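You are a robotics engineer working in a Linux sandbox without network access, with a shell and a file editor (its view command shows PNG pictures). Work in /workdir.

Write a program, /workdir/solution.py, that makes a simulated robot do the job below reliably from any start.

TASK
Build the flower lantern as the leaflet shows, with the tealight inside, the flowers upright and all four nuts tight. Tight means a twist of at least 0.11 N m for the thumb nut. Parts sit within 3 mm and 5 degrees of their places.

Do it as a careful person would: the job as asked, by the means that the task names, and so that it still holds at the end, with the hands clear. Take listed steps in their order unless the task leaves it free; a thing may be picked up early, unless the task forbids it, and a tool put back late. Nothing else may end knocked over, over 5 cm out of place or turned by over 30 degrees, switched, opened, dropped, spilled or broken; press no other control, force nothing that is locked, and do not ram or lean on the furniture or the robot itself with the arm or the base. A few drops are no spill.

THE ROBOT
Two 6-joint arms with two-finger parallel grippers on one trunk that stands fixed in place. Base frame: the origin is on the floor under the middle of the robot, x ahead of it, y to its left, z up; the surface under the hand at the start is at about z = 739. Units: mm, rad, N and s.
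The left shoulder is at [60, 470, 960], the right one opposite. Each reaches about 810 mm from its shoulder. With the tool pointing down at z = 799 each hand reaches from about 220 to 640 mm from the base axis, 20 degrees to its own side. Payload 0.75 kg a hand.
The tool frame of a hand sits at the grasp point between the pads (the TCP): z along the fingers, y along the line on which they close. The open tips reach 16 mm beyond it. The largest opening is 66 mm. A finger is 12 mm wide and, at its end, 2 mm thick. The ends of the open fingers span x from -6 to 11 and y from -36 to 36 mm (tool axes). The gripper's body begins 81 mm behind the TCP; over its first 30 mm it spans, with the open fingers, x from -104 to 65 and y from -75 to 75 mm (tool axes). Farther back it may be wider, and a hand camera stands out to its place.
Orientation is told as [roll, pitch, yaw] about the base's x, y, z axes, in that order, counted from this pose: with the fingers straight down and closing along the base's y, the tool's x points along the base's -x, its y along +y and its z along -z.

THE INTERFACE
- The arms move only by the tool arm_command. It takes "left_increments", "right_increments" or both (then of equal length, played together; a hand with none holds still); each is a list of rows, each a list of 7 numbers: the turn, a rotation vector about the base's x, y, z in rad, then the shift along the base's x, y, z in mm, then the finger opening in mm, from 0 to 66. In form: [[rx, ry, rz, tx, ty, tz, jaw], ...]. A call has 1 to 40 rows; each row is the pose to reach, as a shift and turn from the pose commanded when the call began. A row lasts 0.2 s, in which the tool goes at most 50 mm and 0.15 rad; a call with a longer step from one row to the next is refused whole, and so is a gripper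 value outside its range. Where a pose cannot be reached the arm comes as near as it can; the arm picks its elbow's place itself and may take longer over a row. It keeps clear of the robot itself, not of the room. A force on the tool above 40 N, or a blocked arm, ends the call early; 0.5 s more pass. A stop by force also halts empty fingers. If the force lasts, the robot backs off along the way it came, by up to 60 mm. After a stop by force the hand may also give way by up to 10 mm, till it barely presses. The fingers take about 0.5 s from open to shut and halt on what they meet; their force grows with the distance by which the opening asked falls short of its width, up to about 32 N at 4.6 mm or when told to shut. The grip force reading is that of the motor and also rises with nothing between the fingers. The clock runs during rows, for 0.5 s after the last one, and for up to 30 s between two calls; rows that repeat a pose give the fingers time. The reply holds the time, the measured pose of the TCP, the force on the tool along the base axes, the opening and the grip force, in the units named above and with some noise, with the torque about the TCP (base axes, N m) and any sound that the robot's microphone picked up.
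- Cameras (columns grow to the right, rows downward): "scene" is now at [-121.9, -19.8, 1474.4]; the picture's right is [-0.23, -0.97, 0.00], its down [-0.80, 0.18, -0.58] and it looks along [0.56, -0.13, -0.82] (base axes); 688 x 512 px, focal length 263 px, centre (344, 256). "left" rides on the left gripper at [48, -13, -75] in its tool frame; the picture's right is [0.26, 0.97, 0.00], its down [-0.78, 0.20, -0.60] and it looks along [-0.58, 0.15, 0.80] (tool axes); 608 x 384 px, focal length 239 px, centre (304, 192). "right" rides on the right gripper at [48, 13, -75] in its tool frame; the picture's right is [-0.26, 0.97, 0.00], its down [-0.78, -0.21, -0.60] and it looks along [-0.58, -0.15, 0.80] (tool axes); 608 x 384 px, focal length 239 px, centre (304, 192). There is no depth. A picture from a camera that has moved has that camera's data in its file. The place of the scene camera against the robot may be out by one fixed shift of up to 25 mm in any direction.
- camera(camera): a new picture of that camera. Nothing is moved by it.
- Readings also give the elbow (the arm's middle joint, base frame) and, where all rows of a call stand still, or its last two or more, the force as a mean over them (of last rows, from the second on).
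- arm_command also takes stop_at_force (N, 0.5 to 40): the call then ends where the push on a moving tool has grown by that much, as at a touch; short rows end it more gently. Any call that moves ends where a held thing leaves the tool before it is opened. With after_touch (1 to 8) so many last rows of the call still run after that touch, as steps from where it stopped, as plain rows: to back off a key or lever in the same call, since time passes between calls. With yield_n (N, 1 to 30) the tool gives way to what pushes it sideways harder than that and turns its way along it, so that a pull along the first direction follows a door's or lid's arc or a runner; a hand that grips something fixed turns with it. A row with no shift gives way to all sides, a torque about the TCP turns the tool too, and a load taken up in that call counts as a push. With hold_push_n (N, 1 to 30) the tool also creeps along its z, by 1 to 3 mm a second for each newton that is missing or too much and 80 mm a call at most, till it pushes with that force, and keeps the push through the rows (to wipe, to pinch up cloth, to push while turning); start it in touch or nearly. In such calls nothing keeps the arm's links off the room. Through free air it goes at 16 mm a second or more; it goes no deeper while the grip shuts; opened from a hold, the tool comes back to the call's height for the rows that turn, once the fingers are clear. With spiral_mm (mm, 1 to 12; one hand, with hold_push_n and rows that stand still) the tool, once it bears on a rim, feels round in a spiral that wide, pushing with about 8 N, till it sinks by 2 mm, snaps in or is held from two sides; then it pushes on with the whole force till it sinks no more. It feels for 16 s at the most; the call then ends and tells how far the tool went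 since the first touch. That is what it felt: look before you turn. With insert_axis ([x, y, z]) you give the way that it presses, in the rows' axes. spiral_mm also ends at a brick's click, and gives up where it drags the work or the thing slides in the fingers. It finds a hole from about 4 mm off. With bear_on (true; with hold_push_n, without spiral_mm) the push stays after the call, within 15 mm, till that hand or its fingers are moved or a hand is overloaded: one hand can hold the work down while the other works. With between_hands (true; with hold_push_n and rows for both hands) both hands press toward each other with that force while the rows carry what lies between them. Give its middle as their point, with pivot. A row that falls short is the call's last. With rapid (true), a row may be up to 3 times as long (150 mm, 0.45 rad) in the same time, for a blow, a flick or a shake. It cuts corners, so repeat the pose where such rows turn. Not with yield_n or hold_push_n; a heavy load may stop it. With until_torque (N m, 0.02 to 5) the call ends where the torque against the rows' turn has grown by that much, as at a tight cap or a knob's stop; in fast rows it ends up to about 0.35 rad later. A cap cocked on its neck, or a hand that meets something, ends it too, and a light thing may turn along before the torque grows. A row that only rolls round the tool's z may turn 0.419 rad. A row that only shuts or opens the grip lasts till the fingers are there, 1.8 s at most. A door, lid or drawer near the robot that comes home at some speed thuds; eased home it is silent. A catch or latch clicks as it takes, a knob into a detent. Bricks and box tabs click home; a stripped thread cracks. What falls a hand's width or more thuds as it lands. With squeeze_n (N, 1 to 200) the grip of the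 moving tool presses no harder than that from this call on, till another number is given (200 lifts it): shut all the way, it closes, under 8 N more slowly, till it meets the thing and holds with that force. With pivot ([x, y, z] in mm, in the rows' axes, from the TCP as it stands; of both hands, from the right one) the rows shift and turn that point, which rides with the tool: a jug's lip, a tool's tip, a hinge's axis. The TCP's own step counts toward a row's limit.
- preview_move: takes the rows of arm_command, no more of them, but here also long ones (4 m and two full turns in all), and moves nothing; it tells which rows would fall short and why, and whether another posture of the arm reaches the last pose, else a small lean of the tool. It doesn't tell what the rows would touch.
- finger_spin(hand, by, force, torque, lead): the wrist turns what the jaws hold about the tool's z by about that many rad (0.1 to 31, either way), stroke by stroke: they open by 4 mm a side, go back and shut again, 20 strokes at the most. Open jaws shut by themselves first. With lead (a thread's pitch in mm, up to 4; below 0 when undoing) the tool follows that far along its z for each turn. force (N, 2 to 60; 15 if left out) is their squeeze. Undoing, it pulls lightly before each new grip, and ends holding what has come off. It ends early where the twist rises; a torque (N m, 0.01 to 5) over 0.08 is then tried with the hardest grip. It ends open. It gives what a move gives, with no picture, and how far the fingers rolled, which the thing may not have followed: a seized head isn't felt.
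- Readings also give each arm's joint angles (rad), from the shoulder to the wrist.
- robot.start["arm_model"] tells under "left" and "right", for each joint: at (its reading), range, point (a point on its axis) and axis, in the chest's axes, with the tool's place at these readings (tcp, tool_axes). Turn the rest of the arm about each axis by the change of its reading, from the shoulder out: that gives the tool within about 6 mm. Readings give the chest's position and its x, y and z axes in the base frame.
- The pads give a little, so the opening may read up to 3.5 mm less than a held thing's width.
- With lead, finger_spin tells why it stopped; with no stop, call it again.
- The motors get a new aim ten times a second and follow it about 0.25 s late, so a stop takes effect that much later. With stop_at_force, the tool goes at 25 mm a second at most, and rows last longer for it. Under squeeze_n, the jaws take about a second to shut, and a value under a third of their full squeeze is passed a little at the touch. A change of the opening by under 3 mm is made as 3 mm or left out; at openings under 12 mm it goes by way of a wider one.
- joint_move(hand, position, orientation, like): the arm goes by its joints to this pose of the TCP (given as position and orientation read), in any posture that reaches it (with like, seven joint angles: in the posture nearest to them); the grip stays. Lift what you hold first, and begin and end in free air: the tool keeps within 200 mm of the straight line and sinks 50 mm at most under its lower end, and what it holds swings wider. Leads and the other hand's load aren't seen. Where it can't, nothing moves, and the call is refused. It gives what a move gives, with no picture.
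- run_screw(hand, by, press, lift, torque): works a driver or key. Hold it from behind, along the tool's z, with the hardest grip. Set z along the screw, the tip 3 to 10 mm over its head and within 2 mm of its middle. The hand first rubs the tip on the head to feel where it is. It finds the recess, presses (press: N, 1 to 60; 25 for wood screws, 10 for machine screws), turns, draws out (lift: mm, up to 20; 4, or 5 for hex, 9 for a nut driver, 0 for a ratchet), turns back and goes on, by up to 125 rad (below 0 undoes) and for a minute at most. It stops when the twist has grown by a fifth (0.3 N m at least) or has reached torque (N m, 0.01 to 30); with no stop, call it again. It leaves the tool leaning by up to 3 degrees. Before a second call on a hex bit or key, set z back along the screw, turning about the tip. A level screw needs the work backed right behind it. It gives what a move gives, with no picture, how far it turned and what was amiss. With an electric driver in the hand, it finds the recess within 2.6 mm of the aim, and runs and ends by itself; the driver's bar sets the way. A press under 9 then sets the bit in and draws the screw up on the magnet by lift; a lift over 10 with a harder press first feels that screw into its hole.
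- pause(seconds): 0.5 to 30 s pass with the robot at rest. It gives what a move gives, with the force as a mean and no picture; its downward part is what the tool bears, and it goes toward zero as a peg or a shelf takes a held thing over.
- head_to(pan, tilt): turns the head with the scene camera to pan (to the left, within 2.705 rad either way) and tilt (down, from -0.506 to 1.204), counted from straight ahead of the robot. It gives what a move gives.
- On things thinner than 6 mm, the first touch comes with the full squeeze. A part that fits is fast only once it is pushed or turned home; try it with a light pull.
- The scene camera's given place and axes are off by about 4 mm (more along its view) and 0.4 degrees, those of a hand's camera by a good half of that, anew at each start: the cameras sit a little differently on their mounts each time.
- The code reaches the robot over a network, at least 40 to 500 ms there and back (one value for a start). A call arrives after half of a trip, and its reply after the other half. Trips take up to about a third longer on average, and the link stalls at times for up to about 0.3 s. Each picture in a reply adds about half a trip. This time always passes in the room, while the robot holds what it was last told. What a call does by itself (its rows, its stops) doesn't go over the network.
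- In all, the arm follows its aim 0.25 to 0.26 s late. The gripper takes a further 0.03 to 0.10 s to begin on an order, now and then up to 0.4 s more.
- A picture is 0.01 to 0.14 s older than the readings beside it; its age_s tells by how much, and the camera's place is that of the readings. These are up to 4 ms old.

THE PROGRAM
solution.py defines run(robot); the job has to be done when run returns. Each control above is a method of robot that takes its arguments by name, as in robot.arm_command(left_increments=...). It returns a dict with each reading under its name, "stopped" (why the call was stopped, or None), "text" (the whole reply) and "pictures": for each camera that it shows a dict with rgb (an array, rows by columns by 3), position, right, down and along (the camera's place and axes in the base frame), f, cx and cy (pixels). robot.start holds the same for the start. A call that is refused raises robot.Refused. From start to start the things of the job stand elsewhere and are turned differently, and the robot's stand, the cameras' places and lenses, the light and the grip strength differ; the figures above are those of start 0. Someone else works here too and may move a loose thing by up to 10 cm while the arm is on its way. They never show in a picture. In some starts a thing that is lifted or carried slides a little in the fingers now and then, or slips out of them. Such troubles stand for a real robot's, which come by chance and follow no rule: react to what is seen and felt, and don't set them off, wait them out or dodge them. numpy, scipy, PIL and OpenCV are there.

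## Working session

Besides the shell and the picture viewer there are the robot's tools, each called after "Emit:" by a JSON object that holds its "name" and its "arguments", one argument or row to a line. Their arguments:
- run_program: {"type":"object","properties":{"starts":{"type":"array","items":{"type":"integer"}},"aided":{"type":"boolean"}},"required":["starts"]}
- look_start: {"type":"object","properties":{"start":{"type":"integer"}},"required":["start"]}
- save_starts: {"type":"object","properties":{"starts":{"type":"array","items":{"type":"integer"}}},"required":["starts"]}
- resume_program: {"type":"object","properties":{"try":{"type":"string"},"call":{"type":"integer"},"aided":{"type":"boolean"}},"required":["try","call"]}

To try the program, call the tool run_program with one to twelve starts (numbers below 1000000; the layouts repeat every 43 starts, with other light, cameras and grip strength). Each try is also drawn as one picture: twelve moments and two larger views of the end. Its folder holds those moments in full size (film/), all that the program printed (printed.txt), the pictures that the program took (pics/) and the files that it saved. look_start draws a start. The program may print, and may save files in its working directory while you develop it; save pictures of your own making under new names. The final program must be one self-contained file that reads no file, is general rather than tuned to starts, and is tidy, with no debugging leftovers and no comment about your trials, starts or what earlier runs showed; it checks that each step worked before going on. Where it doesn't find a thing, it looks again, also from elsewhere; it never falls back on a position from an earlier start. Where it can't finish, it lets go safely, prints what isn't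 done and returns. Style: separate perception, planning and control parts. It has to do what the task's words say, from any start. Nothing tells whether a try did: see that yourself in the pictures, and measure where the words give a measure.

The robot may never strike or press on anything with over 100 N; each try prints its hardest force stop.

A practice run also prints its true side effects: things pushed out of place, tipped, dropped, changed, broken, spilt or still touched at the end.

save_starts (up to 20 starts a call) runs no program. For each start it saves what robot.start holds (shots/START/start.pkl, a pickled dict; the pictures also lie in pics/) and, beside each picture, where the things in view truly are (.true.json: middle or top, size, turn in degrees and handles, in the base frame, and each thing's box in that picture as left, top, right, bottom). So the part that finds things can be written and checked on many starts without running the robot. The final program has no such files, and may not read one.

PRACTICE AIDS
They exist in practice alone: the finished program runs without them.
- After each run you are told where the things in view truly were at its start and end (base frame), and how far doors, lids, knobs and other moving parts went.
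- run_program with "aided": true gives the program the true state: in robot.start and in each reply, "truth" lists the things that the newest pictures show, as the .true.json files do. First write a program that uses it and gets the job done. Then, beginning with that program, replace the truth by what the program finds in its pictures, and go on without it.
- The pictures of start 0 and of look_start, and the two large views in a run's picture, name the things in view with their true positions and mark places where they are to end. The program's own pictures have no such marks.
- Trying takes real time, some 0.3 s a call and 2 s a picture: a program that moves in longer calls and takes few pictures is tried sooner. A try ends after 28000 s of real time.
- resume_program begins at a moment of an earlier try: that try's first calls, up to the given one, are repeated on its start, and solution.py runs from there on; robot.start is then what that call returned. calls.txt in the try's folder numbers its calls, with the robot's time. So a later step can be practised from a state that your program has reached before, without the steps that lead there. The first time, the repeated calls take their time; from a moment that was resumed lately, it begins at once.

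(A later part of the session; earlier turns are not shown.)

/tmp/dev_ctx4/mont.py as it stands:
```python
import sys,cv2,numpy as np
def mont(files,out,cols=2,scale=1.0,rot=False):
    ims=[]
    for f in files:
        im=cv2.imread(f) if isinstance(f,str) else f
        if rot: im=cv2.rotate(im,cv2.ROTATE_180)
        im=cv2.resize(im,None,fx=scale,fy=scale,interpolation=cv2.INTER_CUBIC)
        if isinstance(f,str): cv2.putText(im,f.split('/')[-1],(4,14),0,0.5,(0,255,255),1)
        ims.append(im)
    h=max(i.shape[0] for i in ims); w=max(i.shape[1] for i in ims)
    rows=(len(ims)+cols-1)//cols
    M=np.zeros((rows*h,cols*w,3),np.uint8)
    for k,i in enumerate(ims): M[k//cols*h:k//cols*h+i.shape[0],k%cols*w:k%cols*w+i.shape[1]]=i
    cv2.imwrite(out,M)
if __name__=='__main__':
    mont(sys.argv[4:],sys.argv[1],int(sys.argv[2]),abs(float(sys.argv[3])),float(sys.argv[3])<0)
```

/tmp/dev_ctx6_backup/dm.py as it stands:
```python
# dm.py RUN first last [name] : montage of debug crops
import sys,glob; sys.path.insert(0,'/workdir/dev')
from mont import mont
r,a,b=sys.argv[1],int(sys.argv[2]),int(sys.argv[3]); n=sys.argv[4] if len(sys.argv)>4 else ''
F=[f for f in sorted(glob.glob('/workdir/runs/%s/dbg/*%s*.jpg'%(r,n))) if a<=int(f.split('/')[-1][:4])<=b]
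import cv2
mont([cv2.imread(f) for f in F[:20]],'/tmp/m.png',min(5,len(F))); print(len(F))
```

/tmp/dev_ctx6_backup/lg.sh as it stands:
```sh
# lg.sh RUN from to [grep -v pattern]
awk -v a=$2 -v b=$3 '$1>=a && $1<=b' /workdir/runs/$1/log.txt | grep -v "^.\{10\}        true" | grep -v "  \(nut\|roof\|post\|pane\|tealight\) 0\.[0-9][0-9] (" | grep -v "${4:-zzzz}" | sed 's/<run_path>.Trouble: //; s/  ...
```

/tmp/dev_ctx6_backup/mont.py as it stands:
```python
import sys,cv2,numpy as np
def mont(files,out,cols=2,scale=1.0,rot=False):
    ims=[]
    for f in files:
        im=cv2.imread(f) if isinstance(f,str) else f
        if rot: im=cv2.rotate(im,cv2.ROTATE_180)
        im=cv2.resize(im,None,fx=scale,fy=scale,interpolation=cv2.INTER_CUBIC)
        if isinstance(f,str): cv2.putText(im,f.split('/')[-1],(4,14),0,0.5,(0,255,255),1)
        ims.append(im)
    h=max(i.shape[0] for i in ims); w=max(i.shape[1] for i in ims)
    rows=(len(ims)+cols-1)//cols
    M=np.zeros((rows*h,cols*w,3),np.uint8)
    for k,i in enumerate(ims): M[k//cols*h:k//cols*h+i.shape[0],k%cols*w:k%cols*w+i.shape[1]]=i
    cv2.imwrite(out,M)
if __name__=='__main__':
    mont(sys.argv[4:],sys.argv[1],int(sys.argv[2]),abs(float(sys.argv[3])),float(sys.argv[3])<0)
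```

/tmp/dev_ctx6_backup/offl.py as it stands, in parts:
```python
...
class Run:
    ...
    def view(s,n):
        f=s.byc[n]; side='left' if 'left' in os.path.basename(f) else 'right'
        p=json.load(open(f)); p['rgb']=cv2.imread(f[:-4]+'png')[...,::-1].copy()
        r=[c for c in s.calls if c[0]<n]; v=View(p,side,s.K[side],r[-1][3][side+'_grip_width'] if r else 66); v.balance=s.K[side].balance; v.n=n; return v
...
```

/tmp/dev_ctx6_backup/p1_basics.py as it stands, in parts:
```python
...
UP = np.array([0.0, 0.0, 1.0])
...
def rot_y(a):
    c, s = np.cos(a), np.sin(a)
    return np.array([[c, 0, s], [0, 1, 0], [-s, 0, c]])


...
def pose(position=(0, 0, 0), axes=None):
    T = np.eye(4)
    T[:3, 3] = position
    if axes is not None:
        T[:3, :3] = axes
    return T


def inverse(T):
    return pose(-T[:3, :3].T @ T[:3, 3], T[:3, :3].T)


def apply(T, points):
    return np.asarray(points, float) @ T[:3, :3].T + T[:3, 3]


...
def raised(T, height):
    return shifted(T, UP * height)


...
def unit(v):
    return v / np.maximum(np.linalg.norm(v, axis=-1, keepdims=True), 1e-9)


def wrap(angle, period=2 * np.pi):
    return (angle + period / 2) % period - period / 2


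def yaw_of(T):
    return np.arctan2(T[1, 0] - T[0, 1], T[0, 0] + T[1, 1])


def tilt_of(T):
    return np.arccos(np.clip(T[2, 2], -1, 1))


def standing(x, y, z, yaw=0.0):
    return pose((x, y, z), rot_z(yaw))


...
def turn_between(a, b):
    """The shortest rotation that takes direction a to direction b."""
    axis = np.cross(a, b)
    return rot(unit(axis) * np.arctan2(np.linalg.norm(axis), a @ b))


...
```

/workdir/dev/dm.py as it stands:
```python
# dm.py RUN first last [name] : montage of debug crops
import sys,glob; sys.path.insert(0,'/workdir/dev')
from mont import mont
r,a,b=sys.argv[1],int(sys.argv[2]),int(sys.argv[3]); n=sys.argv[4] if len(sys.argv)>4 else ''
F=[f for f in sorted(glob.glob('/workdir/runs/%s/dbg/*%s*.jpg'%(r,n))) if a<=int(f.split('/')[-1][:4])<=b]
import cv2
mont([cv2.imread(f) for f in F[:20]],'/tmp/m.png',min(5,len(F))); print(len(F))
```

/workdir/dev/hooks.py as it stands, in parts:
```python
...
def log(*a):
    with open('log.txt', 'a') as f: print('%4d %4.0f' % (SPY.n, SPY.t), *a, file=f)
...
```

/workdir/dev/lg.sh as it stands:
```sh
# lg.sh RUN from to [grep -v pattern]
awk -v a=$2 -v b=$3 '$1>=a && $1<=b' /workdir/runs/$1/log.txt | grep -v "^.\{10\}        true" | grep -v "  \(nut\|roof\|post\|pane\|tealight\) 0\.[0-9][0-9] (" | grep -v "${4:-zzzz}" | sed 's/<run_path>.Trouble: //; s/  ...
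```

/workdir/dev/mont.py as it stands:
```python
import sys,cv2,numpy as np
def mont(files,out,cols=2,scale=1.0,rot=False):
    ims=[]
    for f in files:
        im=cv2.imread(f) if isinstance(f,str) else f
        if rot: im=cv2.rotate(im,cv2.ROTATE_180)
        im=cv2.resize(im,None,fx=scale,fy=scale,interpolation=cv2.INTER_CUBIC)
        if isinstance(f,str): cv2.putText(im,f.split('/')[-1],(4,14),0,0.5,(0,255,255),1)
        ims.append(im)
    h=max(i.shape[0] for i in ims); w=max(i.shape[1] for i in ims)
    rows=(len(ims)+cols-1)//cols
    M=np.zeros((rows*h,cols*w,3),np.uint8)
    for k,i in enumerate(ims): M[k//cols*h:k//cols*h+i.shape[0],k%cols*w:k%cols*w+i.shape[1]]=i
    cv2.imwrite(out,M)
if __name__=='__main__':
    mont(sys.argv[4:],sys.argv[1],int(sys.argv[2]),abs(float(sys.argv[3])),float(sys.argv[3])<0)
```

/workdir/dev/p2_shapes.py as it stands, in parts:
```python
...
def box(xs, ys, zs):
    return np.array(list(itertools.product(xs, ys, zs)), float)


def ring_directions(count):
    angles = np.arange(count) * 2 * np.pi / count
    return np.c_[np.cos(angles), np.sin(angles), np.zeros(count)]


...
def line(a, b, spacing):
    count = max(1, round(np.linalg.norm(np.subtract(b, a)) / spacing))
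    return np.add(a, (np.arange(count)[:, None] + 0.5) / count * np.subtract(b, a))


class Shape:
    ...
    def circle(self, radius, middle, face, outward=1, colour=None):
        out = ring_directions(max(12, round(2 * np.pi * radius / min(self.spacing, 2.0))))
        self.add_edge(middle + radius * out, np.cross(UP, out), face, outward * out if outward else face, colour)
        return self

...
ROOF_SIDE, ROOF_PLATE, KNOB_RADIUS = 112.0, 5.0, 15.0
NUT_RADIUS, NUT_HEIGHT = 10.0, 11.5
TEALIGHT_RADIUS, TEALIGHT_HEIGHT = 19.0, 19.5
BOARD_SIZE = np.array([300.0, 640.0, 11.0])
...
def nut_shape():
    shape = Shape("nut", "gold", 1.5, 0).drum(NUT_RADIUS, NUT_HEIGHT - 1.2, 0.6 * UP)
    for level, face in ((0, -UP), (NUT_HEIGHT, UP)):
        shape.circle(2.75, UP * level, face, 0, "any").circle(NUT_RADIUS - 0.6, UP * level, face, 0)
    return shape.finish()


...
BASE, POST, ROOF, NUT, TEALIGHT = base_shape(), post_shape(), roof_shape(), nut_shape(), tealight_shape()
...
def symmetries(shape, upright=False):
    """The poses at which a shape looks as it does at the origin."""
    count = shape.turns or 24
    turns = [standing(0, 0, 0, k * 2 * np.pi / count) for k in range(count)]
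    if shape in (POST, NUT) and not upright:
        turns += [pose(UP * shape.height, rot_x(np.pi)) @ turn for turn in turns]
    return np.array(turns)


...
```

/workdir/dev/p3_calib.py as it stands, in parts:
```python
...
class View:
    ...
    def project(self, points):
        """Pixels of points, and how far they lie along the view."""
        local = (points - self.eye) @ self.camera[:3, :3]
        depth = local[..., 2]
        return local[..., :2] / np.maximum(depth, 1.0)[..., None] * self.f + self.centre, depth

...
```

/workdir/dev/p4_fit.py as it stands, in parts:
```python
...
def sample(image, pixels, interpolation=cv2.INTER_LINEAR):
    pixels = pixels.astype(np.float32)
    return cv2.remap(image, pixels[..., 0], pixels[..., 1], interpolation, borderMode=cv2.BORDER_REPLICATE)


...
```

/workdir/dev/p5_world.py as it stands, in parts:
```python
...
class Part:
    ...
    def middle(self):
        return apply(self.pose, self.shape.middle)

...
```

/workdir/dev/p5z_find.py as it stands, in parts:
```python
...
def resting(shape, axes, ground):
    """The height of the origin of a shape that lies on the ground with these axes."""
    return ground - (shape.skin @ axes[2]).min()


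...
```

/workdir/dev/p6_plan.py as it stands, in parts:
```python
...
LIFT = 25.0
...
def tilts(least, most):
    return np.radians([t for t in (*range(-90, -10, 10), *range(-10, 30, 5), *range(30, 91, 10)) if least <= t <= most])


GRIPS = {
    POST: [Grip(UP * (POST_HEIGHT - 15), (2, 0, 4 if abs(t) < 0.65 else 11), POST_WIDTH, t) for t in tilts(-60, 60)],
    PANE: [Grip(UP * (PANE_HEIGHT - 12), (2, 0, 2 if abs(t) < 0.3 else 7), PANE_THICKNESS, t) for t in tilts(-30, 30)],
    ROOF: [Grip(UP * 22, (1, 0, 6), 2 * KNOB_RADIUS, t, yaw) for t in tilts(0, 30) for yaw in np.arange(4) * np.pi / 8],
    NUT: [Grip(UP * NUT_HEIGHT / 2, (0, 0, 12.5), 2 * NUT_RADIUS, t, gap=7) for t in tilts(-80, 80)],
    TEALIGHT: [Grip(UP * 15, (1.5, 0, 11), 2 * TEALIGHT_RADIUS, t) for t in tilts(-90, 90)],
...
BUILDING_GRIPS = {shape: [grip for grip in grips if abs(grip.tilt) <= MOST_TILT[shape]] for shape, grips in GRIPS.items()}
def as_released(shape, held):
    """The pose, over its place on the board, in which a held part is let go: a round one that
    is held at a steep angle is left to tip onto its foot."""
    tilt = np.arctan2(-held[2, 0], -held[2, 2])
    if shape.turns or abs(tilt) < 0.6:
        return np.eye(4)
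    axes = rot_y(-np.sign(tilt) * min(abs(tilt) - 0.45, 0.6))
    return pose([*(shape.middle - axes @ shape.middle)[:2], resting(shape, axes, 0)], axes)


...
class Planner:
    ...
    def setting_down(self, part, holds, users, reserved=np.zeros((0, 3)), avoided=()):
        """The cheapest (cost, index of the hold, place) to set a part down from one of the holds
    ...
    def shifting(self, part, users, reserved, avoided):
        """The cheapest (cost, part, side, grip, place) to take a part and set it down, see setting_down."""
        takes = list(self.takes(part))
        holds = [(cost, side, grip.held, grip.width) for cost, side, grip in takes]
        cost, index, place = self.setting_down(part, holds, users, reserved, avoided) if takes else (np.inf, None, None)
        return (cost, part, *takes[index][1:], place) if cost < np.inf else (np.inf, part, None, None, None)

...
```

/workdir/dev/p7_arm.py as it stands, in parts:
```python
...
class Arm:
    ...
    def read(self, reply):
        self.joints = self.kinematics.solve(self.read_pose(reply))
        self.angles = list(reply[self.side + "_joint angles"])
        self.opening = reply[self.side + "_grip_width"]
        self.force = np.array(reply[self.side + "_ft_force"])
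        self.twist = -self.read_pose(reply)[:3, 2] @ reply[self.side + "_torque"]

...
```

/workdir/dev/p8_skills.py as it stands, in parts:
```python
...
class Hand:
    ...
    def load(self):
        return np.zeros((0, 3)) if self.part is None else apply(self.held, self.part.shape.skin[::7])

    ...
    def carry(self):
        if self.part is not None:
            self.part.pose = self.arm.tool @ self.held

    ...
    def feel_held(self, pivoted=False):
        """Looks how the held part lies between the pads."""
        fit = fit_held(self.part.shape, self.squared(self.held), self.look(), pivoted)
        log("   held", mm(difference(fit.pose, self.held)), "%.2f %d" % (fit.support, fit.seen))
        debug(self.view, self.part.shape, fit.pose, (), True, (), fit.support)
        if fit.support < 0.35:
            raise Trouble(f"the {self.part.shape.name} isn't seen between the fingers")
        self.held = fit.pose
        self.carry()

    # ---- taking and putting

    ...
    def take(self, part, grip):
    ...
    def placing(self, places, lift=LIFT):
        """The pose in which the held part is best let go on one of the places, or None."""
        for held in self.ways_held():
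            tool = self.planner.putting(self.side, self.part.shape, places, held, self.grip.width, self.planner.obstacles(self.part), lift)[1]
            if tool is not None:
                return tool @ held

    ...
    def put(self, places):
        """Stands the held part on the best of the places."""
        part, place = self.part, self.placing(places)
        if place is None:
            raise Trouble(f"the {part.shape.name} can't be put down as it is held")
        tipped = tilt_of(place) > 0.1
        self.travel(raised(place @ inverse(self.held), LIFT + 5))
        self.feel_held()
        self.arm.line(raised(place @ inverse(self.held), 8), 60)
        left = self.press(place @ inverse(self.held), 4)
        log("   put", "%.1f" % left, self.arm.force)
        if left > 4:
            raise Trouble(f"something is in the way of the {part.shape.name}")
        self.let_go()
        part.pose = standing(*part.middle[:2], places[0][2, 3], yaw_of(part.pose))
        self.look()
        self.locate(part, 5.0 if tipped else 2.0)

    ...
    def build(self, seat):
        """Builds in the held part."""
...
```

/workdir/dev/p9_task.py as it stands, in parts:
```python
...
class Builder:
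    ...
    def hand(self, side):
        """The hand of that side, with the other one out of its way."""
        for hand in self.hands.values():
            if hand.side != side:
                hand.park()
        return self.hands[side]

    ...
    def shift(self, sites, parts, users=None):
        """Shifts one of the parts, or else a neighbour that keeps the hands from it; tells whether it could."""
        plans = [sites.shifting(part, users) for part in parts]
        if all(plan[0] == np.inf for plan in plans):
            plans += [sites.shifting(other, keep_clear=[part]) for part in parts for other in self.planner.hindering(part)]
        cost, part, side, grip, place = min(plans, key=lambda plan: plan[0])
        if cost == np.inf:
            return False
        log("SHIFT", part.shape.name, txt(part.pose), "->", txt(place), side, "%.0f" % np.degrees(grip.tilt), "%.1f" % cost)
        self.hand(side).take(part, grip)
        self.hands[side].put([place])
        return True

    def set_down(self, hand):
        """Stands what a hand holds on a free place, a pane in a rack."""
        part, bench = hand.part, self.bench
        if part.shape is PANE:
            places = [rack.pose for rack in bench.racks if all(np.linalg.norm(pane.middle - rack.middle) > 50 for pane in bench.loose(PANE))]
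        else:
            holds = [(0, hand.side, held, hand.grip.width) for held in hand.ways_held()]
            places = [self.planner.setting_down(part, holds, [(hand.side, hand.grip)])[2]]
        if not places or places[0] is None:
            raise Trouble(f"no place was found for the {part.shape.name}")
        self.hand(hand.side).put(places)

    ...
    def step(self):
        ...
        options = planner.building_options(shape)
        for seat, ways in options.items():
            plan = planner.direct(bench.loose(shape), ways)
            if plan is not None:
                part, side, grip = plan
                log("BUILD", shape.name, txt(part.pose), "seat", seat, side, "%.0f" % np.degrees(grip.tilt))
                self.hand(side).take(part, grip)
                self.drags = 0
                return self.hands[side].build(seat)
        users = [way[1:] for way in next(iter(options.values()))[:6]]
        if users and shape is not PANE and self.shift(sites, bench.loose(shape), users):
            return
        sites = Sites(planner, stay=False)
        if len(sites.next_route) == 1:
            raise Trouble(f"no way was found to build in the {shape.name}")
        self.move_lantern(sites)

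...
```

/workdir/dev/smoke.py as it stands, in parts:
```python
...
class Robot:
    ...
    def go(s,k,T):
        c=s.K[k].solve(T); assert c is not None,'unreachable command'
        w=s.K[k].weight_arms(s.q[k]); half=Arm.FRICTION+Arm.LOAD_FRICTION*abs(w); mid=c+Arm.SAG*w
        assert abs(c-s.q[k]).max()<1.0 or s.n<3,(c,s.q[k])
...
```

```bash
cd /workdir; cat > /tmp/e1.py <<'E'
from dev.sub import sub
sub('p2_shapes.py','NUT_RADIUS, NUT_HEIGHT = 10.0, 11.5\n','NUT_RADIUS, NUT_HEIGHT, NUT_BORE, NUT_COUNTERSINK = 10.0, 11.5, 2.75, 3.5\n')
sub('p2_shapes.py','shape.circle(2.75, UP * level','shape.circle(NUT_BORE, UP * level')
sub('p2_shapes.py','if shape in (POST, NUT) and not upright:','if shape is POST and not upright:')
open('dev/p4_fit.py','a').write('''

def signs_of_reversal(view, T):
    """Above 0 if the view shows a nut to be the other way up than at T, below 0 if it is that way up,
    and 0 if neither face is seen well. Only the underside, which takes the thread, is countersunk."""
    facing = unit(apply(inverse(T), view.eye) - NUT.middle)[2]
    if abs(facing) < 0.5:
        return 0.0
    centres, image = box(*[np.linspace(-0.6, 0.6, 7)] * 2, (NUT_HEIGHT * (facing > 0),)), view.rgb.astype(np.float32)

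    def rim(radius):
        inner, outer = (sample(image, view.project(apply(T, centres[:, None] + r * ring_directions(32)))[0], cv2.INTER_CUBIC)
                        for r in (radius - 0.3, radius + 0.3))
        return np.median(np.linalg.norm(outer - inner, axis=2), axis=1).max()

    countersunk = (rim(NUT_COUNTERSINK) - rim(NUT_COUNTERSINK + 1.5)) / (rim(NUT_BORE) + 1e-3)
    return np.sign(facing) * (min(countersunk, 1.0) - 0.5)
''')
sub('p6_plan.py','gap=7) for t in tilts(-80, 80)],','gap=7) for t in (*tilts(-80, 60), *wrap(tilts(-80, 60) + np.pi))],')
sub('p6_plan.py','''    """The pose, over its place on the board, in which a held part is let go: a round one that
    is held at a steep angle is left to tip onto its foot."""
    tilt = np.arctan2(-held[2, 0], -held[2, 2])
    if shape.turns or abs(tilt) < 0.6:
        return np.eye(4)
    axes = rot_y(-np.sign(tilt) * min(abs(tilt) - 0.45, 0.6))
    return pose([*(shape.middle - axes @ shape.middle)[:2], resting(shape, axes, 0)], axes)
''','''    """The pose, over its place on the board, in which a held part is let go: a round one that is held at
    a steep angle is left to tip onto its foot or, where the hand can't lean that far, laid on its side or head."""
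    tilt = np.arctan2(-held[2, 0], -held[2, 2])
    if shape.turns or abs(tilt) < 0.6:
        return np.eye(4)
    least = abs(tilt) - (0.95 if tilt > 0 else 0.8)
    turn = max(least, min(abs(tilt) - 0.45, 0.6)) if least < 0.86 else max(least + 0.08, np.pi / 2) if least < 1.85 else np.pi
    return grounded(shape, shape.middle, rot_y(-np.sign(tilt) * turn), 0)


def grounded(shape, middle, axes, ground):
    """The pose of a shape that touches the ground with these axes, under the point middle."""
    return pose([*(middle - axes @ shape.middle)[:2], resting(shape, axes, ground)], axes)


def at_rest(part, ground):
    """The pose to which a part tips when it is let go."""
    axis = part.pose[:3, 2]
    nearest = np.sign(axis[2]) * UP if abs(axis[2]) > 0.5 else unit(axis * [1, 1, 0])
    return grounded(part.shape, part.middle, turn_between(axis, nearest) @ part.pose[:3, :3], ground)
''')
sub('p6_plan.py','''        holds = [(cost, side, grip.held, grip.width) for cost, side, grip in takes]
''','''        holds = [(cost + 25 * int(tilt_of(as_released(part.shape, grip.held))), side, grip.held, grip.width) for cost, side, grip in takes]
''')
sub('p8_skills.py','''        self.held = fit.pose
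        arm.line(raised(arm.tool, LIFT), 60)
        self.feel_held()
''','''        self.held, gripped = fit.pose, self.view
        arm.line(raised(arm.tool, LIFT), 60)
        self.feel_held()
        if part.shape is NUT:
            reversal = signs_of_reversal(gripped, gripped.tool @ fit.pose) + signs_of_reversal(self.view, part.pose)
            log("   reversal %.2f" % reversal)
            if reversal > 0:
                self.held = self.held @ pose(UP * NUT_HEIGHT, rot_y(np.pi))
                self.grip = min(GRIPS[NUT], key=lambda other: np.cos(other.tilt - grip.tilt))
                self.carry()
''')
sub('p8_skills.py','''        part.pose = standing(*part.middle[:2], places[0][2, 3], yaw_of(part.pose))
''','''        part.pose = at_rest(part, places[0][2, 3])
''')
sub('p9_task.py','''        self.hand(side).take(part, grip)
        self.hands[side].put([place])
''','''        hand = self.hand(side)
        hand.take(part, grip)
        if hand.placing([place]) is not None:
            hand.put([place])
''')
sub('p9_task.py','''self.planner.setting_down(part, holds, [(hand.side, hand.grip)])[2]]''','''self.planner.setting_down(part, holds, [(hand.side, grip) for grip in BUILDING_GRIPS[part.shape][::2]])[2]]''')
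sub('p9_task.py','''                return self.hands[side].build(seat)
''','''                return self.hands[side].build(seat) if self.hands[side].grip is grip else None
''')
E
python3 -c "exec(open('/tmp/e1.py').read())"; grep -n "def wrap" -A3 dev/p1_basics.py; cat dev/smoke.py; cat dev/build.py; sed -n 95,235p dev/p5z_find.py
```

```text
94:def wrap(angle, period=2 * np.pi):
95-    return (angle + period / 2) % period - period / 2
96-
97-
# offline smoke test of the skills with an ideal kinematic robot and perfect fits
import sys; ARGS=sys.argv[1:]; sys.argv=['x']; __name__='m'
src=open('/workdir/dev/plansim.py').read()
exec(src[:src.index('class FakeArm')]); exec(src[src.index('def layout'):src.index('MAPS=')].replace('Builder(None)','Builder(ROBOT)'))
VERB='-v' in ARGS
debug=lambda *a:None
class Refused(Exception): pass
class Robot:
    Refused=Refused
    def __init__(s):
        s.start=pickle.load(open('/workdir/shots/0/start.pkl','rb')); s.rep=dict(s.start); s.t=0; s.n=0
        s.K={k:Kinematics((60,470*SIDES[k],960),np.eye(4)) for k in SIDES}
        s.order={k:pose(s.rep[k+'_position'],tool_axes(*s.rep[k+'_orientation'])) for k in SIDES}; s.q={k:s.K[k].solve(s.order[k]) for k in SIDES}; s.turn=0
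    def go(s,k,T):
        c=s.K[k].solve(T); assert c is not None,'unreachable command'
        w=s.K[k].weight_arms(s.q[k]); half=Arm.FRICTION+Arm.LOAD_FRICTION*abs(w); mid=c+Arm.SAG*w
        assert abs(c-s.q[k]).max()<1.0 or s.n<3,(c,s.q[k])
        q=np.clip(s.q[k],mid-half,mid+half); s.turn+=max(0,q[5]-s.q[k][5])*(B.hands[k].arm.jaw==0 and getattr(B.hands[k],'part',0) in (None,) ); s.q[k]=q; P=s.K[k].forward(q)
        s.rep[k+'_position']=P[:3,3].tolist(); s.rep[k+'_orientation']=Rotation.from_matrix(P[:3,:3]@POINTING_DOWN).as_euler('xyz').tolist()
        s.rep[k+'_torque']=[0,0,min(0.25,max(0,(s.turn-32)*2))]; s.rep['stopped']=None
    def joint_move(s,hand,position,orientation,like): s.order[hand]=pose(position,tool_axes(*orientation)); s.go(hand,s.order[hand]); return dict(s.rep)
    def arm_command(s,until_torque=None,**kw):
        (name,rows),=kw.items(); k=name.split('_')[0]; assert 1<=len(rows)<=40; o=last=s.order[k]; s.n+=1; s.t+=0.2*len(rows)+0.75
        for r in rows:
            T=moved(o,np.r_[r[3:6],r[:3]]); d=difference(T,last); roll=np.linalg.norm(d[:3])<1e-6 and np.linalg.norm(np.cross(d[3:],last[:3,2]))<1e-6
            assert np.linalg.norm(d[:3])<=50 and np.linalg.norm(d[3:])<=(0.419 if roll else 0.15),d
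            last=T; s.go(k,T)
        s.order[k]=last; s.rep[k+'_grip_width']=rows[-1][6] or 17.0
        if rows[-1][6]>28: s.turn=0
        return dict(s.rep)
    def camera(s,camera):
        s.t+=0.4; p=dict(s.start['pictures'][camera]); K=B.hands[camera].arm.kinematics; C=K.forward(s.q[camera])@K.mount
        p.update(position=C[:3,3],right=C[:3,0],down=C[:3,1],along=C[:3,2]); return dict(pictures={camera:p})
fit_shape=lambda shape,guess,spread,*a,**k: Fit(guess,spread,0.95,500)
Hand.holds=lambda s,w: True
for n in [int(a) for a in ARGS if a.isdigit()]:
    ROBOT=Robot(); B=layout(n); B.look_round=lambda: None; t=time.time()
    log_trouble=lambda: __import__('traceback').print_exc()
    B.work((Trouble,)); B.finish((Trouble,)); print(n,B.undone(),'calls',ROBOT.n,'sim %.0f'%ROBOT.t,'%.0fs'%(time.time()-t),flush=True)
# build.py final | dev [resume=RUN:CALL] [stop=EXPR] [extra=FILE]
import glob,sys,re,os
src=''.join(open(f).read() for f in sorted(glob.glob('/workdir/dev/p[0-9]*.py')))
opt=dict(a.split('=',1) for a in sys.argv[2:])
if sys.argv[1]=='final':
    src=''.join(l for l in src.splitlines(True) if not re.match(r'\s*(log|debug|log_trouble)\(',l))
else:
    resume,call=None,0
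    if 'resume' in opt:
        run,call=opt['resume'].split(':'); call=int(call); resume='/workdir/runs/%s/state/%04d.pkl'%(run,call); assert os.path.exists(resume),os.listdir(os.path.dirname(resume))
    src+='\nRESUME=%r; CALL0=%d\nSTOP=lambda B: %s\n'%(resume,call,opt.get('stop','False'))+open('/workdir/dev/hooks.py').read()
    if 'extra' in opt: src+=open(opt['extra']).read()
compile(src,'solution.py','exec'); open('/workdir/solution.py','w').write(src); print(len(src.splitlines()),'lines')
def flat_guesses(shape, votes, bench, count, fallen):
    """Likely poses of a part with flat sides, in lists of one: standing or, a post, fallen."""
    step = 10 / shape.bound
    turns = [rot_z(yaw) for yaw in np.arange(0, 2 * np.pi / shape.turns, 0.4 if shape is POST else step)]
    attitudes = [(axes, bench.level) for axes in turns]
    if fallen and shape is not PANE:
        turns += [rot_z(yaw) @ rot_x(np.pi / 2) for yaw in np.arange(0, np.pi, step) if shape is POST]
        attitudes = [(axes, resting(shape, axes, ground)) for axes in turns for ground in (bench.level, bench.level - BOARD_SIZE[2])]
    return [(score, [T]) for score, T in votes.candidates(shape, attitudes, count)]


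def round_guesses(shape, votes, bench, count):
    """Lists of likely poses of a nut or the tealight: upright, tipped over the board's edge, or on its side."""
    mark, anchor = (NUT, NUT.middle) if shape is NUT else (FLAME, FLAME.middle + UP * FLAME_FOOT)
    feet = bench.level + anchor[2] - mark.middle[2] - np.arange(0, 13 if shape is NUT else 25, 3)
    guesses = []
    for score, T in votes.candidates(mark, [(np.eye(3), foot) for foot in feet], count):
        point = apply(T, mark.middle)
        turns = [np.eye(3)]
        if bench.beyond_edge(point) > -shape.radius:
            turns += [rot(lean * np.cross(UP, bench.outward(point))) for lean in (0.3, 0.55, 0.8)]
        turns += [rot(np.pi / 2 * out) for out in ring_directions(12)[:6 if shape is NUT else 12]]
        guesses.append((score, [pose(point - axes @ anchor, axes) for axes in turns]))
    return guesses


def nearest_views(views, point, count):
    """The views that show a point from nearest."""
    showing = [view for view in views if view.shows(point)]
    return sorted(showing, key=lambda view: np.linalg.norm(view.eye - point))[:count]


def fit_loose(shape, poses, views, bench):
    """The best fit of a loose part, from some poses at one place."""
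    near, best = nearest_views(views, apply(poses[0], shape.middle), 6), Fit(poses[0], None)
    for T in poses:
        lean = 0.03 if shape is PANE else 0.004 if shape.turns and tilt_of(T) < 0.1 else 0.1
        spread = spread_of([2.5, 2.5, 0.7 if shape.turns else 2], [lean, lean, 0.2 if shape is POST else 0.08])
        fit = fit_shape(shape, T, carried(spread, T[:3, 3] - apply(T, shape.middle)), near, bench.others())
        if shape is PANE and fit.support > 0.45:
            fit = max(fit, fit_racked(fit.pose, 2.0, near, bench.others()), key=lambda fit: fit.support)
        if fit.seen > 150 and fit.support > best.support + 0.02:
            best = fit
        if best.support > 0.6 and tilt_of(best.pose) < 0.15 and bench.beyond_edge(best.pose[:3, 3]) < -3:
            break
    return best


def accept(shape, fit, bench, least):
    """Adds a fitted part to the bench if it is well supported, rests on the ground and is a new one."""
    part = Part(shape, fit.pose)
    log("  ", shape.name, "0.00", txt(fit.pose @ pose(shape.middle)), "%.2f %d" % (fit.support, fit.seen))
    if (fit.support > least and bench.missing(shape) and abs(bench.height_over_ground(part.skin).min()) < 6
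            and all(np.linalg.norm(part.middle - other.middle) > 16 for other in bench.parts)):
        bench.parts.append(part)


def find_parts(shape, views, votes, bench, fallen):
    """Adds to the bench the missing parts of a shape that the views show."""
    count, doubtful = bench.missing(shape) + 4, []
    for score, poses in flat_guesses(shape, votes, bench, count, fallen) if shape.turns else round_guesses(shape, votes, bench, count):
        if bench.missing(shape) and score > 0.1:
            doubtful.append(fit_loose(shape, poses, views, bench))
            accept(shape, doubtful[-1], bench, 0.72)
    for fit in sorted(doubtful, key=lambda fit: -fit.support) if bench.missing(shape) else ():
        accept(shape, fit, bench, 0.45 if shape is NUT else 0.58)


def swung(T, pivot, most):
    """T, and T turned ever farther about an upright axis through the pivot."""
    angles = sorted(0.12 * np.arange(-int(most / 0.12), int(most / 0.12) + 1), key=abs)
    return [standing(*pivot, angle) @ pose(-np.array(pivot)) @ T for angle in angles]


def fit_lantern(guesses, spread, views, bench, *ignored):
    """The best fit of the base with what is built on it; the first good one ends the search."""
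    best, others, riders = Fit(None, None), bench.others(*bench.lantern(), *ignored), bench.riders()
    for T in guesses:
        near = views if len(views) < 3 else nearest_views(views, apply(T, BASE.middle), 5)
        fit = fit_shape(BASE, levelled(T), spread, near, others, riders=riders)
        log("   lantern", txt(fit.pose), mm(difference(fit.pose, bench.base.pose)), "%.2f %d" % (fit.support, fit.seen))
        if best.pose is None or fit.support > best.support + 0.02:
            best = fit
        if best.support > (0.58 if bench.built(ROOF) else 0.68):
            break
    return best


def find_lantern(views, votes, bench):
    """Finds the base, with what is built on it, where it was or else anywhere."""
    last = bench.base.pose
    mark, height = (ROOF, POST_TOP) if bench.built(ROOF) else (BASE, 0)
    attitudes = [(rot_z(yaw), bench.level + height) for yaw in np.arange(0, np.pi / 2, 0.1)]
    guesses = [raised(T, -height) @ turn for _, T in votes.candidates(mark, attitudes, 2)
               for turn in sorted(symmetries(BASE), key=lambda turn: abs(wrap(yaw_of(T @ turn) - yaw_of(last))))]
    symmetric = all(len(bench.built(shape)) in (0, len(SEATS[shape])) for shape in SEATS)
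    best = fit_lantern([last, *guesses[::4 if symmetric else 1]], spread_of([4, 4, 0.7], [0.003, 0.003, 0.08]), views, bench)
    if best.support < 0.42:
        raise Trouble("the lantern's base was not found")
    bench.move_base(best.pose)


def look_at_seat(shape, seat, views, bench, others, least, slack):
    """The part that the views show at or just over a seat, or None. Its seat is set if it seems less than slack over it."""
    best, lean = Fit(None, None), 0.04 if shape is TEALIGHT else 0.01
    for height in (0, 5):
        guess = raised(bench.seat_pose(shape, seat), height)
        fit = fit_shape(shape, guess, spread_of([0.7, 0.7, 2], [lean, lean, 0.1 if shape is POST else 0.01]), views, others)
        if fit.support > best.support + 0.05:
            best = fit
    if best.support < least:
        return None
    part, off = Part(shape, best.pose), difference(best.pose, bench.seat_pose(shape, seat))
    log("   at seat", shape.name, seat, mm(off), "%.2f %d" % (best.support, best.seen))
    if shape is NUT and off[2] < ENTRY[NUT] or off[2] < slack and tilt_of(best.pose) < 0.03 * slack:
        part.seat, part.pose = seat, raised(bench.seat_pose(shape, seat), off[2] * (shape is NUT))
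    return part


def take_stock(views, bench, in_hands, first):
    """Finds anew where the lantern and all the loose parts are: where they were, in the lantern, or elsewhere."""
    middle = bench.board[:3, 3]
    votes = Votes(views, middle - [200, 420, 9], middle + [240, 420, 150 if bench.built(ROOF) else 90], 4.0)
    known = [part for part in bench.loose() if part not in (bench.base, *in_hands)]
    bench.parts = [part for part in bench.lantern() if part.shape is not NUT or part.tight] + in_hands
    find_lantern(views, votes, bench)
    for part in known:
        accept(part.shape, fit_loose(part.shape, [part.pose], views, bench), bench, 0.66)
    shape = bench.due()
    for seat in bench.open_seats(shape) if shape and not first else ():
        if bench.missing(shape):
            near = nearest_views(views, bench.seat_pose(shape, seat)[:3, 3], 6)
            bench.parts += filter(None, [look_at_seat(shape, seat, near, bench, bench.others(), 0.6, 2.8)])
    for shape in (ROOF, POST, PANE, NUT, TEALIGHT):
        if bench.missing(shape):
            for part in bench.parts:
                votes.forget(part)
            find_parts(shape, views, votes, bench, fallen=not first)
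    for pane in bench.loose(PANE) if first else ():
        if all(np.linalg.norm(pane.middle - rack.middle) > 50 for rack in bench.racks):
            bench.racks.append(Part(RACK, standing(*pane.pose[:2, 3], bench.level, yaw_of(pane.pose))))
```

```bash
cd /workdir; sed -i 's/def arm_command(s,until_torque=None,\*\*kw)/def arm_command(s,until_torque=None,squeeze_n=None,**kw)/; s/^Hand.holds=lambda s,w: True/Hand.holds=lambda s,w: True; signs_of_reversal=lambda v,T: -1/' dev/smoke.py; grep -n "sites\|DRAG\|BUILD\|SHIFT\|TROUBLE" runs/033_start72/log.txt | cut -c1-170; cat runs/033_start72/watch.txt; W=150 bash dev/lg.sh 033_start72 520 640 "step q6"
```

```text
21:  62  110 sites 36.2 [(409, 101), (409, 101), (409, -159), (409, -159), (409, -159)]
22:  62  110 SHIFT roof (353.2 137.0 750.9 yaw 21.9 tilt 0.3) -> (374.4 245.1 752.0 yaw 0.1 tilt 0.0) left 0 47.7
35:  82  169 sites 33.5 [(409, 101), (409, 101), (409, -159), (409, -159), (409, -159)]
36:  82  169 SHIFT nut (389.3 17.1 750.7 yaw 0.0 tilt 1.1) -> (405.2 -279.9 741.0 yaw 0.1 tilt 0.0) right -40 11.8
49: 100  212 sites 29.6 [(409, 101), (409, 101), (409, -139), (409, -139), (409, -139)]
50: 100  212 DRAG (529.4 80.8 751.5 yaw 0.0 tilt 0.3) [-120.   20.    0.] 7 of 7 left [-40.  40.  65.] 10
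105: 127  255 sites 26.0 [(407, 97), (407, 97), (407, -143), (407, -143), (407, -143)]
106: 127  255 BUILD tealight (322.8 -27.8 747.3 yaw -0.0 tilt 24.3) seat 0 left 5
128: 150  293 sites 25.9 [(406, 97), (406, -143), (406, -143), (406, -143)]
129: 150  293 BUILD post (579.7 356.3 751.2 yaw 1.2 tilt 0.6) seat 3 left 15
164: 189  357 sites 25.8 [(411, 95), (411, -145), (411, -145), (411, -145)]
165: 189  357 BUILD post (579.4 283.8 751.7 yaw 89.5 tilt 0.5) seat 2 left 5
194: 217  406 sites 25.8 [(411, 95), (411, -145), (411, -145), (411, -145)]
195: 217  406 BUILD post (504.3 356.2 751.1 yaw 89.9 tilt 0.5) seat 0 left 0
224: 247  455 sites 25.8 [(411, 94), (411, -146), (411, -146), (411, -146)]
225: 247  455 BUILD post (504.4 284.2 751.1 yaw 90.1 tilt 0.5) seat 1 left 0
254: 281  511 sites 25.8 [(411, -146), (411, -146), (411, -146)]
255: 281  511 SHIFT nut (469.5 -119.5 752.1 yaw 0.0 tilt 0.9) -> (465.2 -279.8 741.0 yaw 0.1 tilt 0.0) right 0 5.6
268: 299  551 sites 19.8 [(411, -146), (411, -146), (411, -146)]
269: 299  551 SHIFT nut (413.2 -154.0 752.1 yaw -0.0 tilt 2.7) -> (540.2 -279.7 741.0 yaw 0.1 tilt 0.0) right 0 6.1
282: 316  585 sites 13.7 [(411, -146), (411, -146), (411, -146)]
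283: 316  585 SHIFT nut (379.0 -81.3 751.2 yaw -0.0 tilt 1.8) -> (360.2 -280.0 741.0 yaw 0.1 tilt 0.0) right -5 8.9
296: 333  618 sites 7.6 [(411, -146), (411, -146), (411, -146)]
297: 333  618 DRAG (411.2 94.0 750.8 yaw 8.7 tilt 0.3) [   0. -240.    0.] 13 of 13 right [-40. -40.  85.] 20
316: 361  664 sites 3.8 [(407, -141), (407, -141), (407, -141)]
317: 361  664 BUILD pane (550.2 -206.0 752.0 yaw 0.0 tilt 2.5) seat 3 right 5
343: 392  717 sites 3.8 [(407, -141), (407, -141), (407, -141)]
344: 392  717 BUILD pane (549.9 -149.8 751.8 yaw 0.3 tilt 2.5) seat 1 right 10
370: 421  766 sites 3.8 [(408, -141), (408, -141), (408, -141)]
371: 421  766 BUILD pane (549.7 -93.6 751.7 yaw 0.4 tilt 2.6) seat 0 right 20
397: 448  811 sites 3.6 [(406, -141), (406, -141), (406, -141)]
398: 448  811 BUILD pane (549.9 -37.7 751.8 yaw 0.7 tilt 2.5) seat 2 right 25
424: 475  855 sites 3.1 [(407, -141), (407, -141)]
425: 475  855 SHIFT roof (374.0 242.8 751.8 yaw -90.1 tilt 0.4) -> (374.7 20.1 752.0 yaw 0.1 tilt 0.0) left 0 2.3
438: 498  894 sites 0.0 [(407, -141), (407, -141)]
439: 498  894 BUILD roof (375.0 19.7 752.9 yaw -90.0 tilt 0.4) seat 0 right 10
461: 520  935 sites 0.0 [(407, -141)]
462: 520  935 BUILD nut (540.4 -280.3 740.9 yaw 60.1 tilt 0.0) seat 1 right 0
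575: 661 1142 TROUBLE <run_path>.Trouble: the lantern is not where it was ['work', 'step', 'step', 'build', 'screw_on', 'screw_down', 'locate_lantern']
585: 720 1252 TROUBLE <run_path>.Trouble: the lantern's base was not found ['work', 'look_round', 'look_round', 'take_stock', 'find_lantern']
595: 778 1370 TROUBLE <run_path>.Trouble: the lantern's base was not found ['work', 'look_round', 'look_round', 'take_stock', 'find_lantern']
605: 836 1482 TROUBLE <run_path>.Trouble: the lantern's base was not found ['work', 'look_round', 'look_round', 'take_stock', 'find_lantern']
139 278 ight 28.0 1
140 280 ight 17.0 1
142 282 ight 11.0 1
144 285 ight 13.0 2
145 287 ight 5.0 1
146 288 ight 3.0 1
171 331 post@-45 19.0 1
172 333 post@-45 13.0 1
174 336 post@-45 7.0 1
176 339 post@-45 5.0 1
177 341 post@-45 17.0 1
178 343 post@-45 12.0 1
180 345 post@-45 9.0 0
184 351 post@-45 0.0 0
208 393 post@-135 18.0 0
209 395 post@-135 11.0 0
211 397 post@-135 9.0 1
212 400 post@-135 0.0 0
238 444 post@45 18.0 0
239 445 post@45 12.0 0
241 447 post@45 9.0 0
242 449 post@45 0.0 1
272 498 post@135 18.0 0
273 500 post@135 12.0 1
275 502 post@135 8.0 0
276 504 post@135 0.0 0
386 707 pane@0 58.0 0
387 710 pane@0 19.0 0
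388 712 pane@0 0.0 0
415 756 pane@-180 59.0 0
416 758 pane@-180 20.0 1
417 761 pane@-180 -1.0 0
442 802 pane@90 57.0 0
443 804 pane@90 18.0 0
444 807 pane@90 -1.0 0
469 846 pane@-90 58.0 0
470 848 pane@-90 19.0 0
471 850 pane@-90 -1.0 0
544 977 post@-135 5.0 1
642 1120 roof 2.0 4
642 1120 post@90 5.0 1
645 1123 pane@-135 -2.0 1
659 1140 base -2.0 4
659 1140 ight 0.0 4
659 1140 post@180 -7.0 4
659 1140 pane@135 -4.0 4
659 1140 post@90 4.0 4
659 1140 pane@-45 -2.0 4
659 1140 post@-90 -4.0 4
659 1140 pane@45 0.0 4
659 1140 post@0 1.0 4
659 1140 pane@-135 -6.0 4
660 1142 base -5.0 10
660 1142 ight -3.0 10
660 1142 roof -4.0 9
660 1142 post@180 -16.0 11
660 1142 pane@135 -10.0 10
660 1142 post@90 3.0 10
660 1142 pane@-90 -4.0 11
660 1142 post@-90 -9.0 11
660 1142 pane@45 0.0 11
660 1142 post@0 4.0 10
660 1142 pane@-135 -13.0 11
 520 935 lantern (407.2 -140.5 751.2 yaw 11.4 tilt 0.4) [0.5 0.6 0.8 1.9 -2.9 -3.1] 0.75 900
 520 935 at seat roof 0 [-0 -0 0.3 1.7 -3.5 1 ] 0.78 730
 520 935 sites 0.0 [(407, -141)]
 520 935 BUILD nut (540.4 -280.3 740.9 yaw 60.1 tilt 0.0) seat 1 right 0
 522 942 locate nut (540.5 -280.6 740.6 yaw 60.1 tilt 0.1) [0.1 -0.3 -0.3 0.5 0.2 -0 ] 0.64 319
 530 952 at grip [-0.9 -0.6 -0.4 -0.7 -3 -4.4]
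 531 954 width 17.2
 532 954 gripped [0.7 0.2 0.6 -0.3 4.2 0.1] 0.72 174
 534 956 held [-0 -0 0 -0.1 0.5 -0.8] 0.57 174
 536 964 held [0 0 -0.4 0 0.6 -0.8] 0.90 171
 536 964 lantern (405.9 -141.6 750.6 yaw 11.7 tilt 0.3) [-1.3 -1.1 -0.6 -5.9 3.5 5.5] 0.82 922
 539 969 held [0.1 0 -0.2 0.4 0.4 -1.1] 0.73 174
 539 969 lantern (406.7 -141.1 751.0 yaw 11.7 tilt 0.4) [0.8 0.5 0.4 2.1 -3.1 0 ] 0.74 414
 543 975 above [0.7 0.1 2.1 3 2.6 -6.4] [-2.5 -2.3 0.1] [0.52 3.44 -1.85 1.52 2.1 -1.38]
 544 977 on rod -3.3 [-0.5 0.2 10.4]
 547 982 held [-1.3 -0 -1 -1 1.8 -0.7] 0.75 165
 547 982 height 4.9
 551 988 nut gap 5.69 [-1.1 1.7 0.8] 0.69 [0.37 -0.52 15.34]
 553 991 settled [0.1 0.7 2.7 -10.9 0.6 0 ] [0.1 -0.3 -0 -2.7 4.5 -2.5]
 555 996 turned 10.777439490819317 0.02992092419381176 [-1.1 -1.6 -0.5] False
 560 1003 nut gap 5.15 [0.5 1.4 0.1] 0.71 [0.77 0.19 18.58]
 562 1009 turned 16.16294558816062 -0.0056263578455961 [0.4 2.3 -0.7] False
 567 1017 nut gap 4.45 [0.2 1 -0.1] 0.71 [0.16 -0.8 18.9 ]
 569 1023 turned 21.548725843569304 0.02981504683324652 [0.8 -0.6 0.9] False
 574 1030 nut gap 3.47 [-0.7 -0.8 -0.4] 0.69 [-0.78 -0.57 19.86]
 575 1033 settled [-0.9 0.3 -1.9 -8.4 8.1 -0 ] [0.6 -0.1 -0.5 -13.7 3.9 -12.2]
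 577 1038 turned 26.945289833045177 -0.007008659446171979 [-1.8 -0.4 -0.5] False
 582 1045 nut gap 3.22 [-0.2 0.4 0.3] 0.72 [1.03 0.65 18.25]
 584 1049 STOP stopped in row 4 (right hand): the torque grew by the amount asked; the commanded pose is now the measured one
 586 1052 more q6 -1.47 0.06 [-0.4 -0.6 0.6]
 587 1053 more q6 -1.45 0.04 [1.4 1.7 2.2]
 588 1054 more q6 -1.42 0.06 [-1.7 -2.6 0 ]
 589 1055 more q6 -1.40 0.06 [0.3 -0.5 0.6]
 589 1055 turned 28.24278353237168 0.0631425932469994 [0.3 -0.5 0.6] False
 594 1060 nut gap 3.02 [-0.1 -0.2 0.4] 0.71 [0.3 0.7 18.71]
 596 1063 STOP stopped in row 3 (right hand): the torque grew by the amount asked; the commanded pose is now the measured one
 598 1066 more q6 -1.97 0.04 [2.2 0.6 0.5]
 599 1067 more q6 -1.95 0.06 [1.6 0.6 2.1]
 600 1068 more q6 -1.93 0.08 [1.9 -0.2 4.9]
 601 1070 more q6 -1.90 0.12 [-3.4 -4.7 0 ]
 602 1071 more q6 -1.88 0.07 [-0.4 -0.8 0.1]
 603 1072 more q6 -1.85 0.09 [-2.1 -1 0.2]
 604 1073 more q6 -1.83 0.09 [-1.6 -1.6 1.8]
 605 1074 more q6 -1.80 0.11 [1.1 -0.5 3.8]
 606 1075 more q6 -1.78 0.09 [-1.7 -2 4.2]
 607 1076 more q6 -1.75 0.08 [-0.5 -0.7 3.5]
 608 1078 more q6 -1.73 0.08 [-2.4 -0.3 3.3]
 609 1079 more q6 -1.70 0.09 [-1.5 -1.1 3.3]
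 610 1080 more q6 -1.68 0.09 [-0.1 0 4.5]
 611 1081 more q6 -1.66 0.18 [1.1 -0.7 3.2]
 611 1081 turned 29.27916954896001 0.179717720421771 [1.1 -0.7 3.2] False
 616 1086 nut gap 2.61 [0.2 1.8 0.2] 0.68 [-0.59 -0.08 19.25]
 617 1088 settled [-0.5 -0 -1.3 -21.8 15.1 -0 ] [-0.1 -0.9 0.1 -5.8 -1.1 -12.4]
 619 1090 STOP stopped in row 3 (right hand): the torque grew by the amount asked; the commanded pose is now the measured one
 621 1093 more q6 -2.28 0.05 [2.3 1.5 3.3]
 622 1094 more q6 -2.25 0.06 [-1.2 -1.6 0 ]
 623 1095 more q6 -2.23 0.07 [0.3 -0.9 3.1]
 624 1096 more q6 -2.20 0.14 [-4.8 -5 -2.4]
 625 1097 more q6 -2.17 0.06 [-2.5 -1.6 -2.5]
 626 1099 more q6 -2.16 0.13 [-0.6 -2.9 1.7]
 627 1100 more q6 -2.13 0.10 [-0.8 -2.2 1.7]
 628 1101 more q6 -2.11 0.13 [-0.4 -1.6 2.8]
 629 1102 more q6 -2.09 0.14 [-1.7 -1 3.1]
 630 1103 more q6 -2.06 0.16 [-1.1 -0.9 3.6]
 631 1104 more q6 -2.04 0.15 [0.6 -0.3 5.3]
 632 1106 more q6 -2.01 0.17 [1.1 -0.5 4.3]
 633 1107 more q6 -1.99 0.14 [0.7 -0.3 4.9]
 634 1108 more q6 -1.96 0.12 [1.1 -0.1 4.8]
 634 1108 turned 30.019437575273855 0.12064856157718151 [1.1 -0.1 4.8] False
 639 1113 nut gap 2.65 [-0.4 2.1 0.6] 0.70 [-2.24 -1.39 17.39]
 640 1115 settled [-2.6 0.4 0.6 -9.7 1.1 -0 ] [0.5 0.2 0.9 -1.6 -2.7 -2.8]
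```

```bash
cd /workdir; awk '$1>=544 && $1<=662' runs/033_start72/log.txt | grep -v "more q6" | cut -c1-130 | grep "true\|gap\|turned\|lantern" | tail -42; cd runs/033_start72; python3 - <<'E'
import json,glob,pickle
C=pickle.load(open('calls.pkl','rb'))
E
cd /workdir; python3 dev/dm.py 033_start72 520 662
```

```text
 547  982         true [354.0, -107.0, 872.0] 142.0 0 mine-true [ 3.3 -1.5  0.4]
 551  988    nut gap 5.69 [-1.1  1.7  0.8] 0.69 [ 0.37 -0.52 15.34]
 551  988         true [354.0, -107.0, 872.0] 142.0 0 mine-true [ 3.5 -1.2  1.1]
 555  996    turned 10.777439490819317 0.02992092419381176 [-1.1 -1.6 -0.5] False
 560 1003    nut gap 5.15 [0.5 1.4 0.1] 0.71 [ 0.77  0.19 18.58]
 560 1003         true [354.0, -106.0, 871.0] -169.0 0 mine-true [ 4.  -0.9  1.6]
 562 1009    turned 16.16294558816062 -0.0056263578455961 [ 0.4  2.3 -0.7] False
 567 1017    nut gap 4.45 [ 0.2  1.  -0.1] 0.71 [ 0.16 -0.8  18.9 ]
 567 1017         true [354.0, -105.0, 870.0] -118.0 0 mine-true [ 4.2 -0.9  1.9]
 569 1023    turned 21.548725843569304 0.02981504683324652 [ 0.8 -0.6  0.9] False
 574 1030    nut gap 3.47 [-0.7 -0.8 -0.4] 0.69 [-0.78 -0.57 19.86]
 574 1030         true [354.0, -106.0, 870.0] -68.0 0 mine-true [ 3.5 -0.7  0.9]
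 577 1038    turned 26.945289833045177 -0.007008659446171979 [-1.8 -0.4 -0.5] False
 582 1045    nut gap 3.22 [-0.2  0.4  0.3] 0.72 [ 1.03  0.65 18.25]
 582 1045         true [353.0, -105.0, 869.0] -18.0 0 mine-true [ 4.3 -1.3  1.6]
 589 1055    turned 28.24278353237168 0.0631425932469994 [ 0.3 -0.5  0.6] False
 594 1060    nut gap 3.02 [-0.1 -0.2  0.4] 0.71 [ 0.3   0.7  18.71]
 594 1060         true [353.0, -106.0, 869.0] -71.0 0 mine-true [ 4.2 -0.5  1.4]
 611 1081    turned 29.27916954896001 0.179717720421771 [ 1.1 -0.7  3.2] False
 616 1086    nut gap 2.61 [0.2 1.8 0.2] 0.68 [-0.59 -0.08 19.25]
 616 1086         true [354.0, -104.0, 869.0] -100.0 0 mine-true [ 3.4 -0.7  1. ]
 634 1108    turned 30.019437575273855 0.12064856157718151 [ 1.1 -0.1  4.8] False
 639 1113    nut gap 2.65 [-0.4  2.1  0.6] 0.70 [-2.24 -1.39 17.39]
 639 1113         true [353.0, -102.0, 869.0] -129.0 0 mine-true [ 4.  -0.6  1.1]
 657 1138    turned 33.11348071404934 0.1853606933659013 [ 0.8 -1.5  4.1] True
 661 1142    lantern (404.5 -132.9 751.5 yaw 11.8 tilt 0.0) [-0.6  0.9  0.5  1.1  5.9  1.1] 0.06 1617
 661 1142    lantern (400.6 -141.7 750.8 yaw 5.4 tilt 0.1) [  -4.5   -7.9   -0.2    1.1    5.6 -110.1] 0.08 1670
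 661 1142    lantern (403.3 -125.4 751.5 yaw 19.1 tilt 0.0) [ -1.8   8.3   0.4   0.3   6.6 128.2] 0.08 1549
 661 1142    lantern (396.1 -143.5 751.0 yaw -1.9 tilt 0.0) [  -8.9   -9.7   -0.     1.9    6.4 -237.4] 0.06 1716
 661 1142    lantern (407.2 -122.4 750.8 yaw 28.1 tilt 0.0) [  2.1  11.3  -0.2  -0.5   7.1 286.3] 0.08 1644
 661 1142    lantern (387.5 -150.8 751.0 yaw -5.3 tilt 0.0) [ -17.5  -17.    -0.     2.4    6.8 -296.9] 0.05 1808
 661 1142    lantern (408.4 -115.8 750.9 yaw 34.1 tilt 0.1) [  3.3  18.   -0.2   0.8   7.5 390.2] 0.06 1758
 661 1142    lantern (383.0 -151.3 750.1 yaw -13.8 tilt 0.1) [ -22.1  -17.5   -0.9    2.9    4.  -444.7] 0.07 1720
 661 1142    lantern (409.1 -108.3 750.9 yaw 41.6 tilt 0.1) [  4.   25.4  -0.1   0.2   7.6 520.7] 0.06 1615
 661 1142    lantern (374.4 -154.4 750.3 yaw -23.2 tilt 0.1) [ -30.6  -20.6   -0.8    3.4    5.  -610.3] 0.08 1606
 661 1142    lantern (414.7 -100.4 751.7 yaw 46.7 tilt 0.0) [  9.7  33.4   0.7  -1.3   6.4 611.2] 0.05 1743
 661 1142    lantern (370.8 -156.4 751.3 yaw -26.5 tilt 0.0) [ -34.3  -22.6    0.3    3.     5.3 -666.7] 0.08 1445
 661 1142    lantern (409.4 -95.9 750.4 yaw 55.5 tilt 0.0) [  4.4  37.9  -0.6  -1.6   6.7 763.9] 0.06 1684
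 661 1142         true [288.0, -80.0, 804.0] 114.0 10 mine-true [115.3 -45.4   7. ]
 661 1142 TROUBLE <run_path>.Trouble: the lantern is not where it was ['work', 'step', 'step', 'build', 'screw_on', 'screw_down', 
17
```

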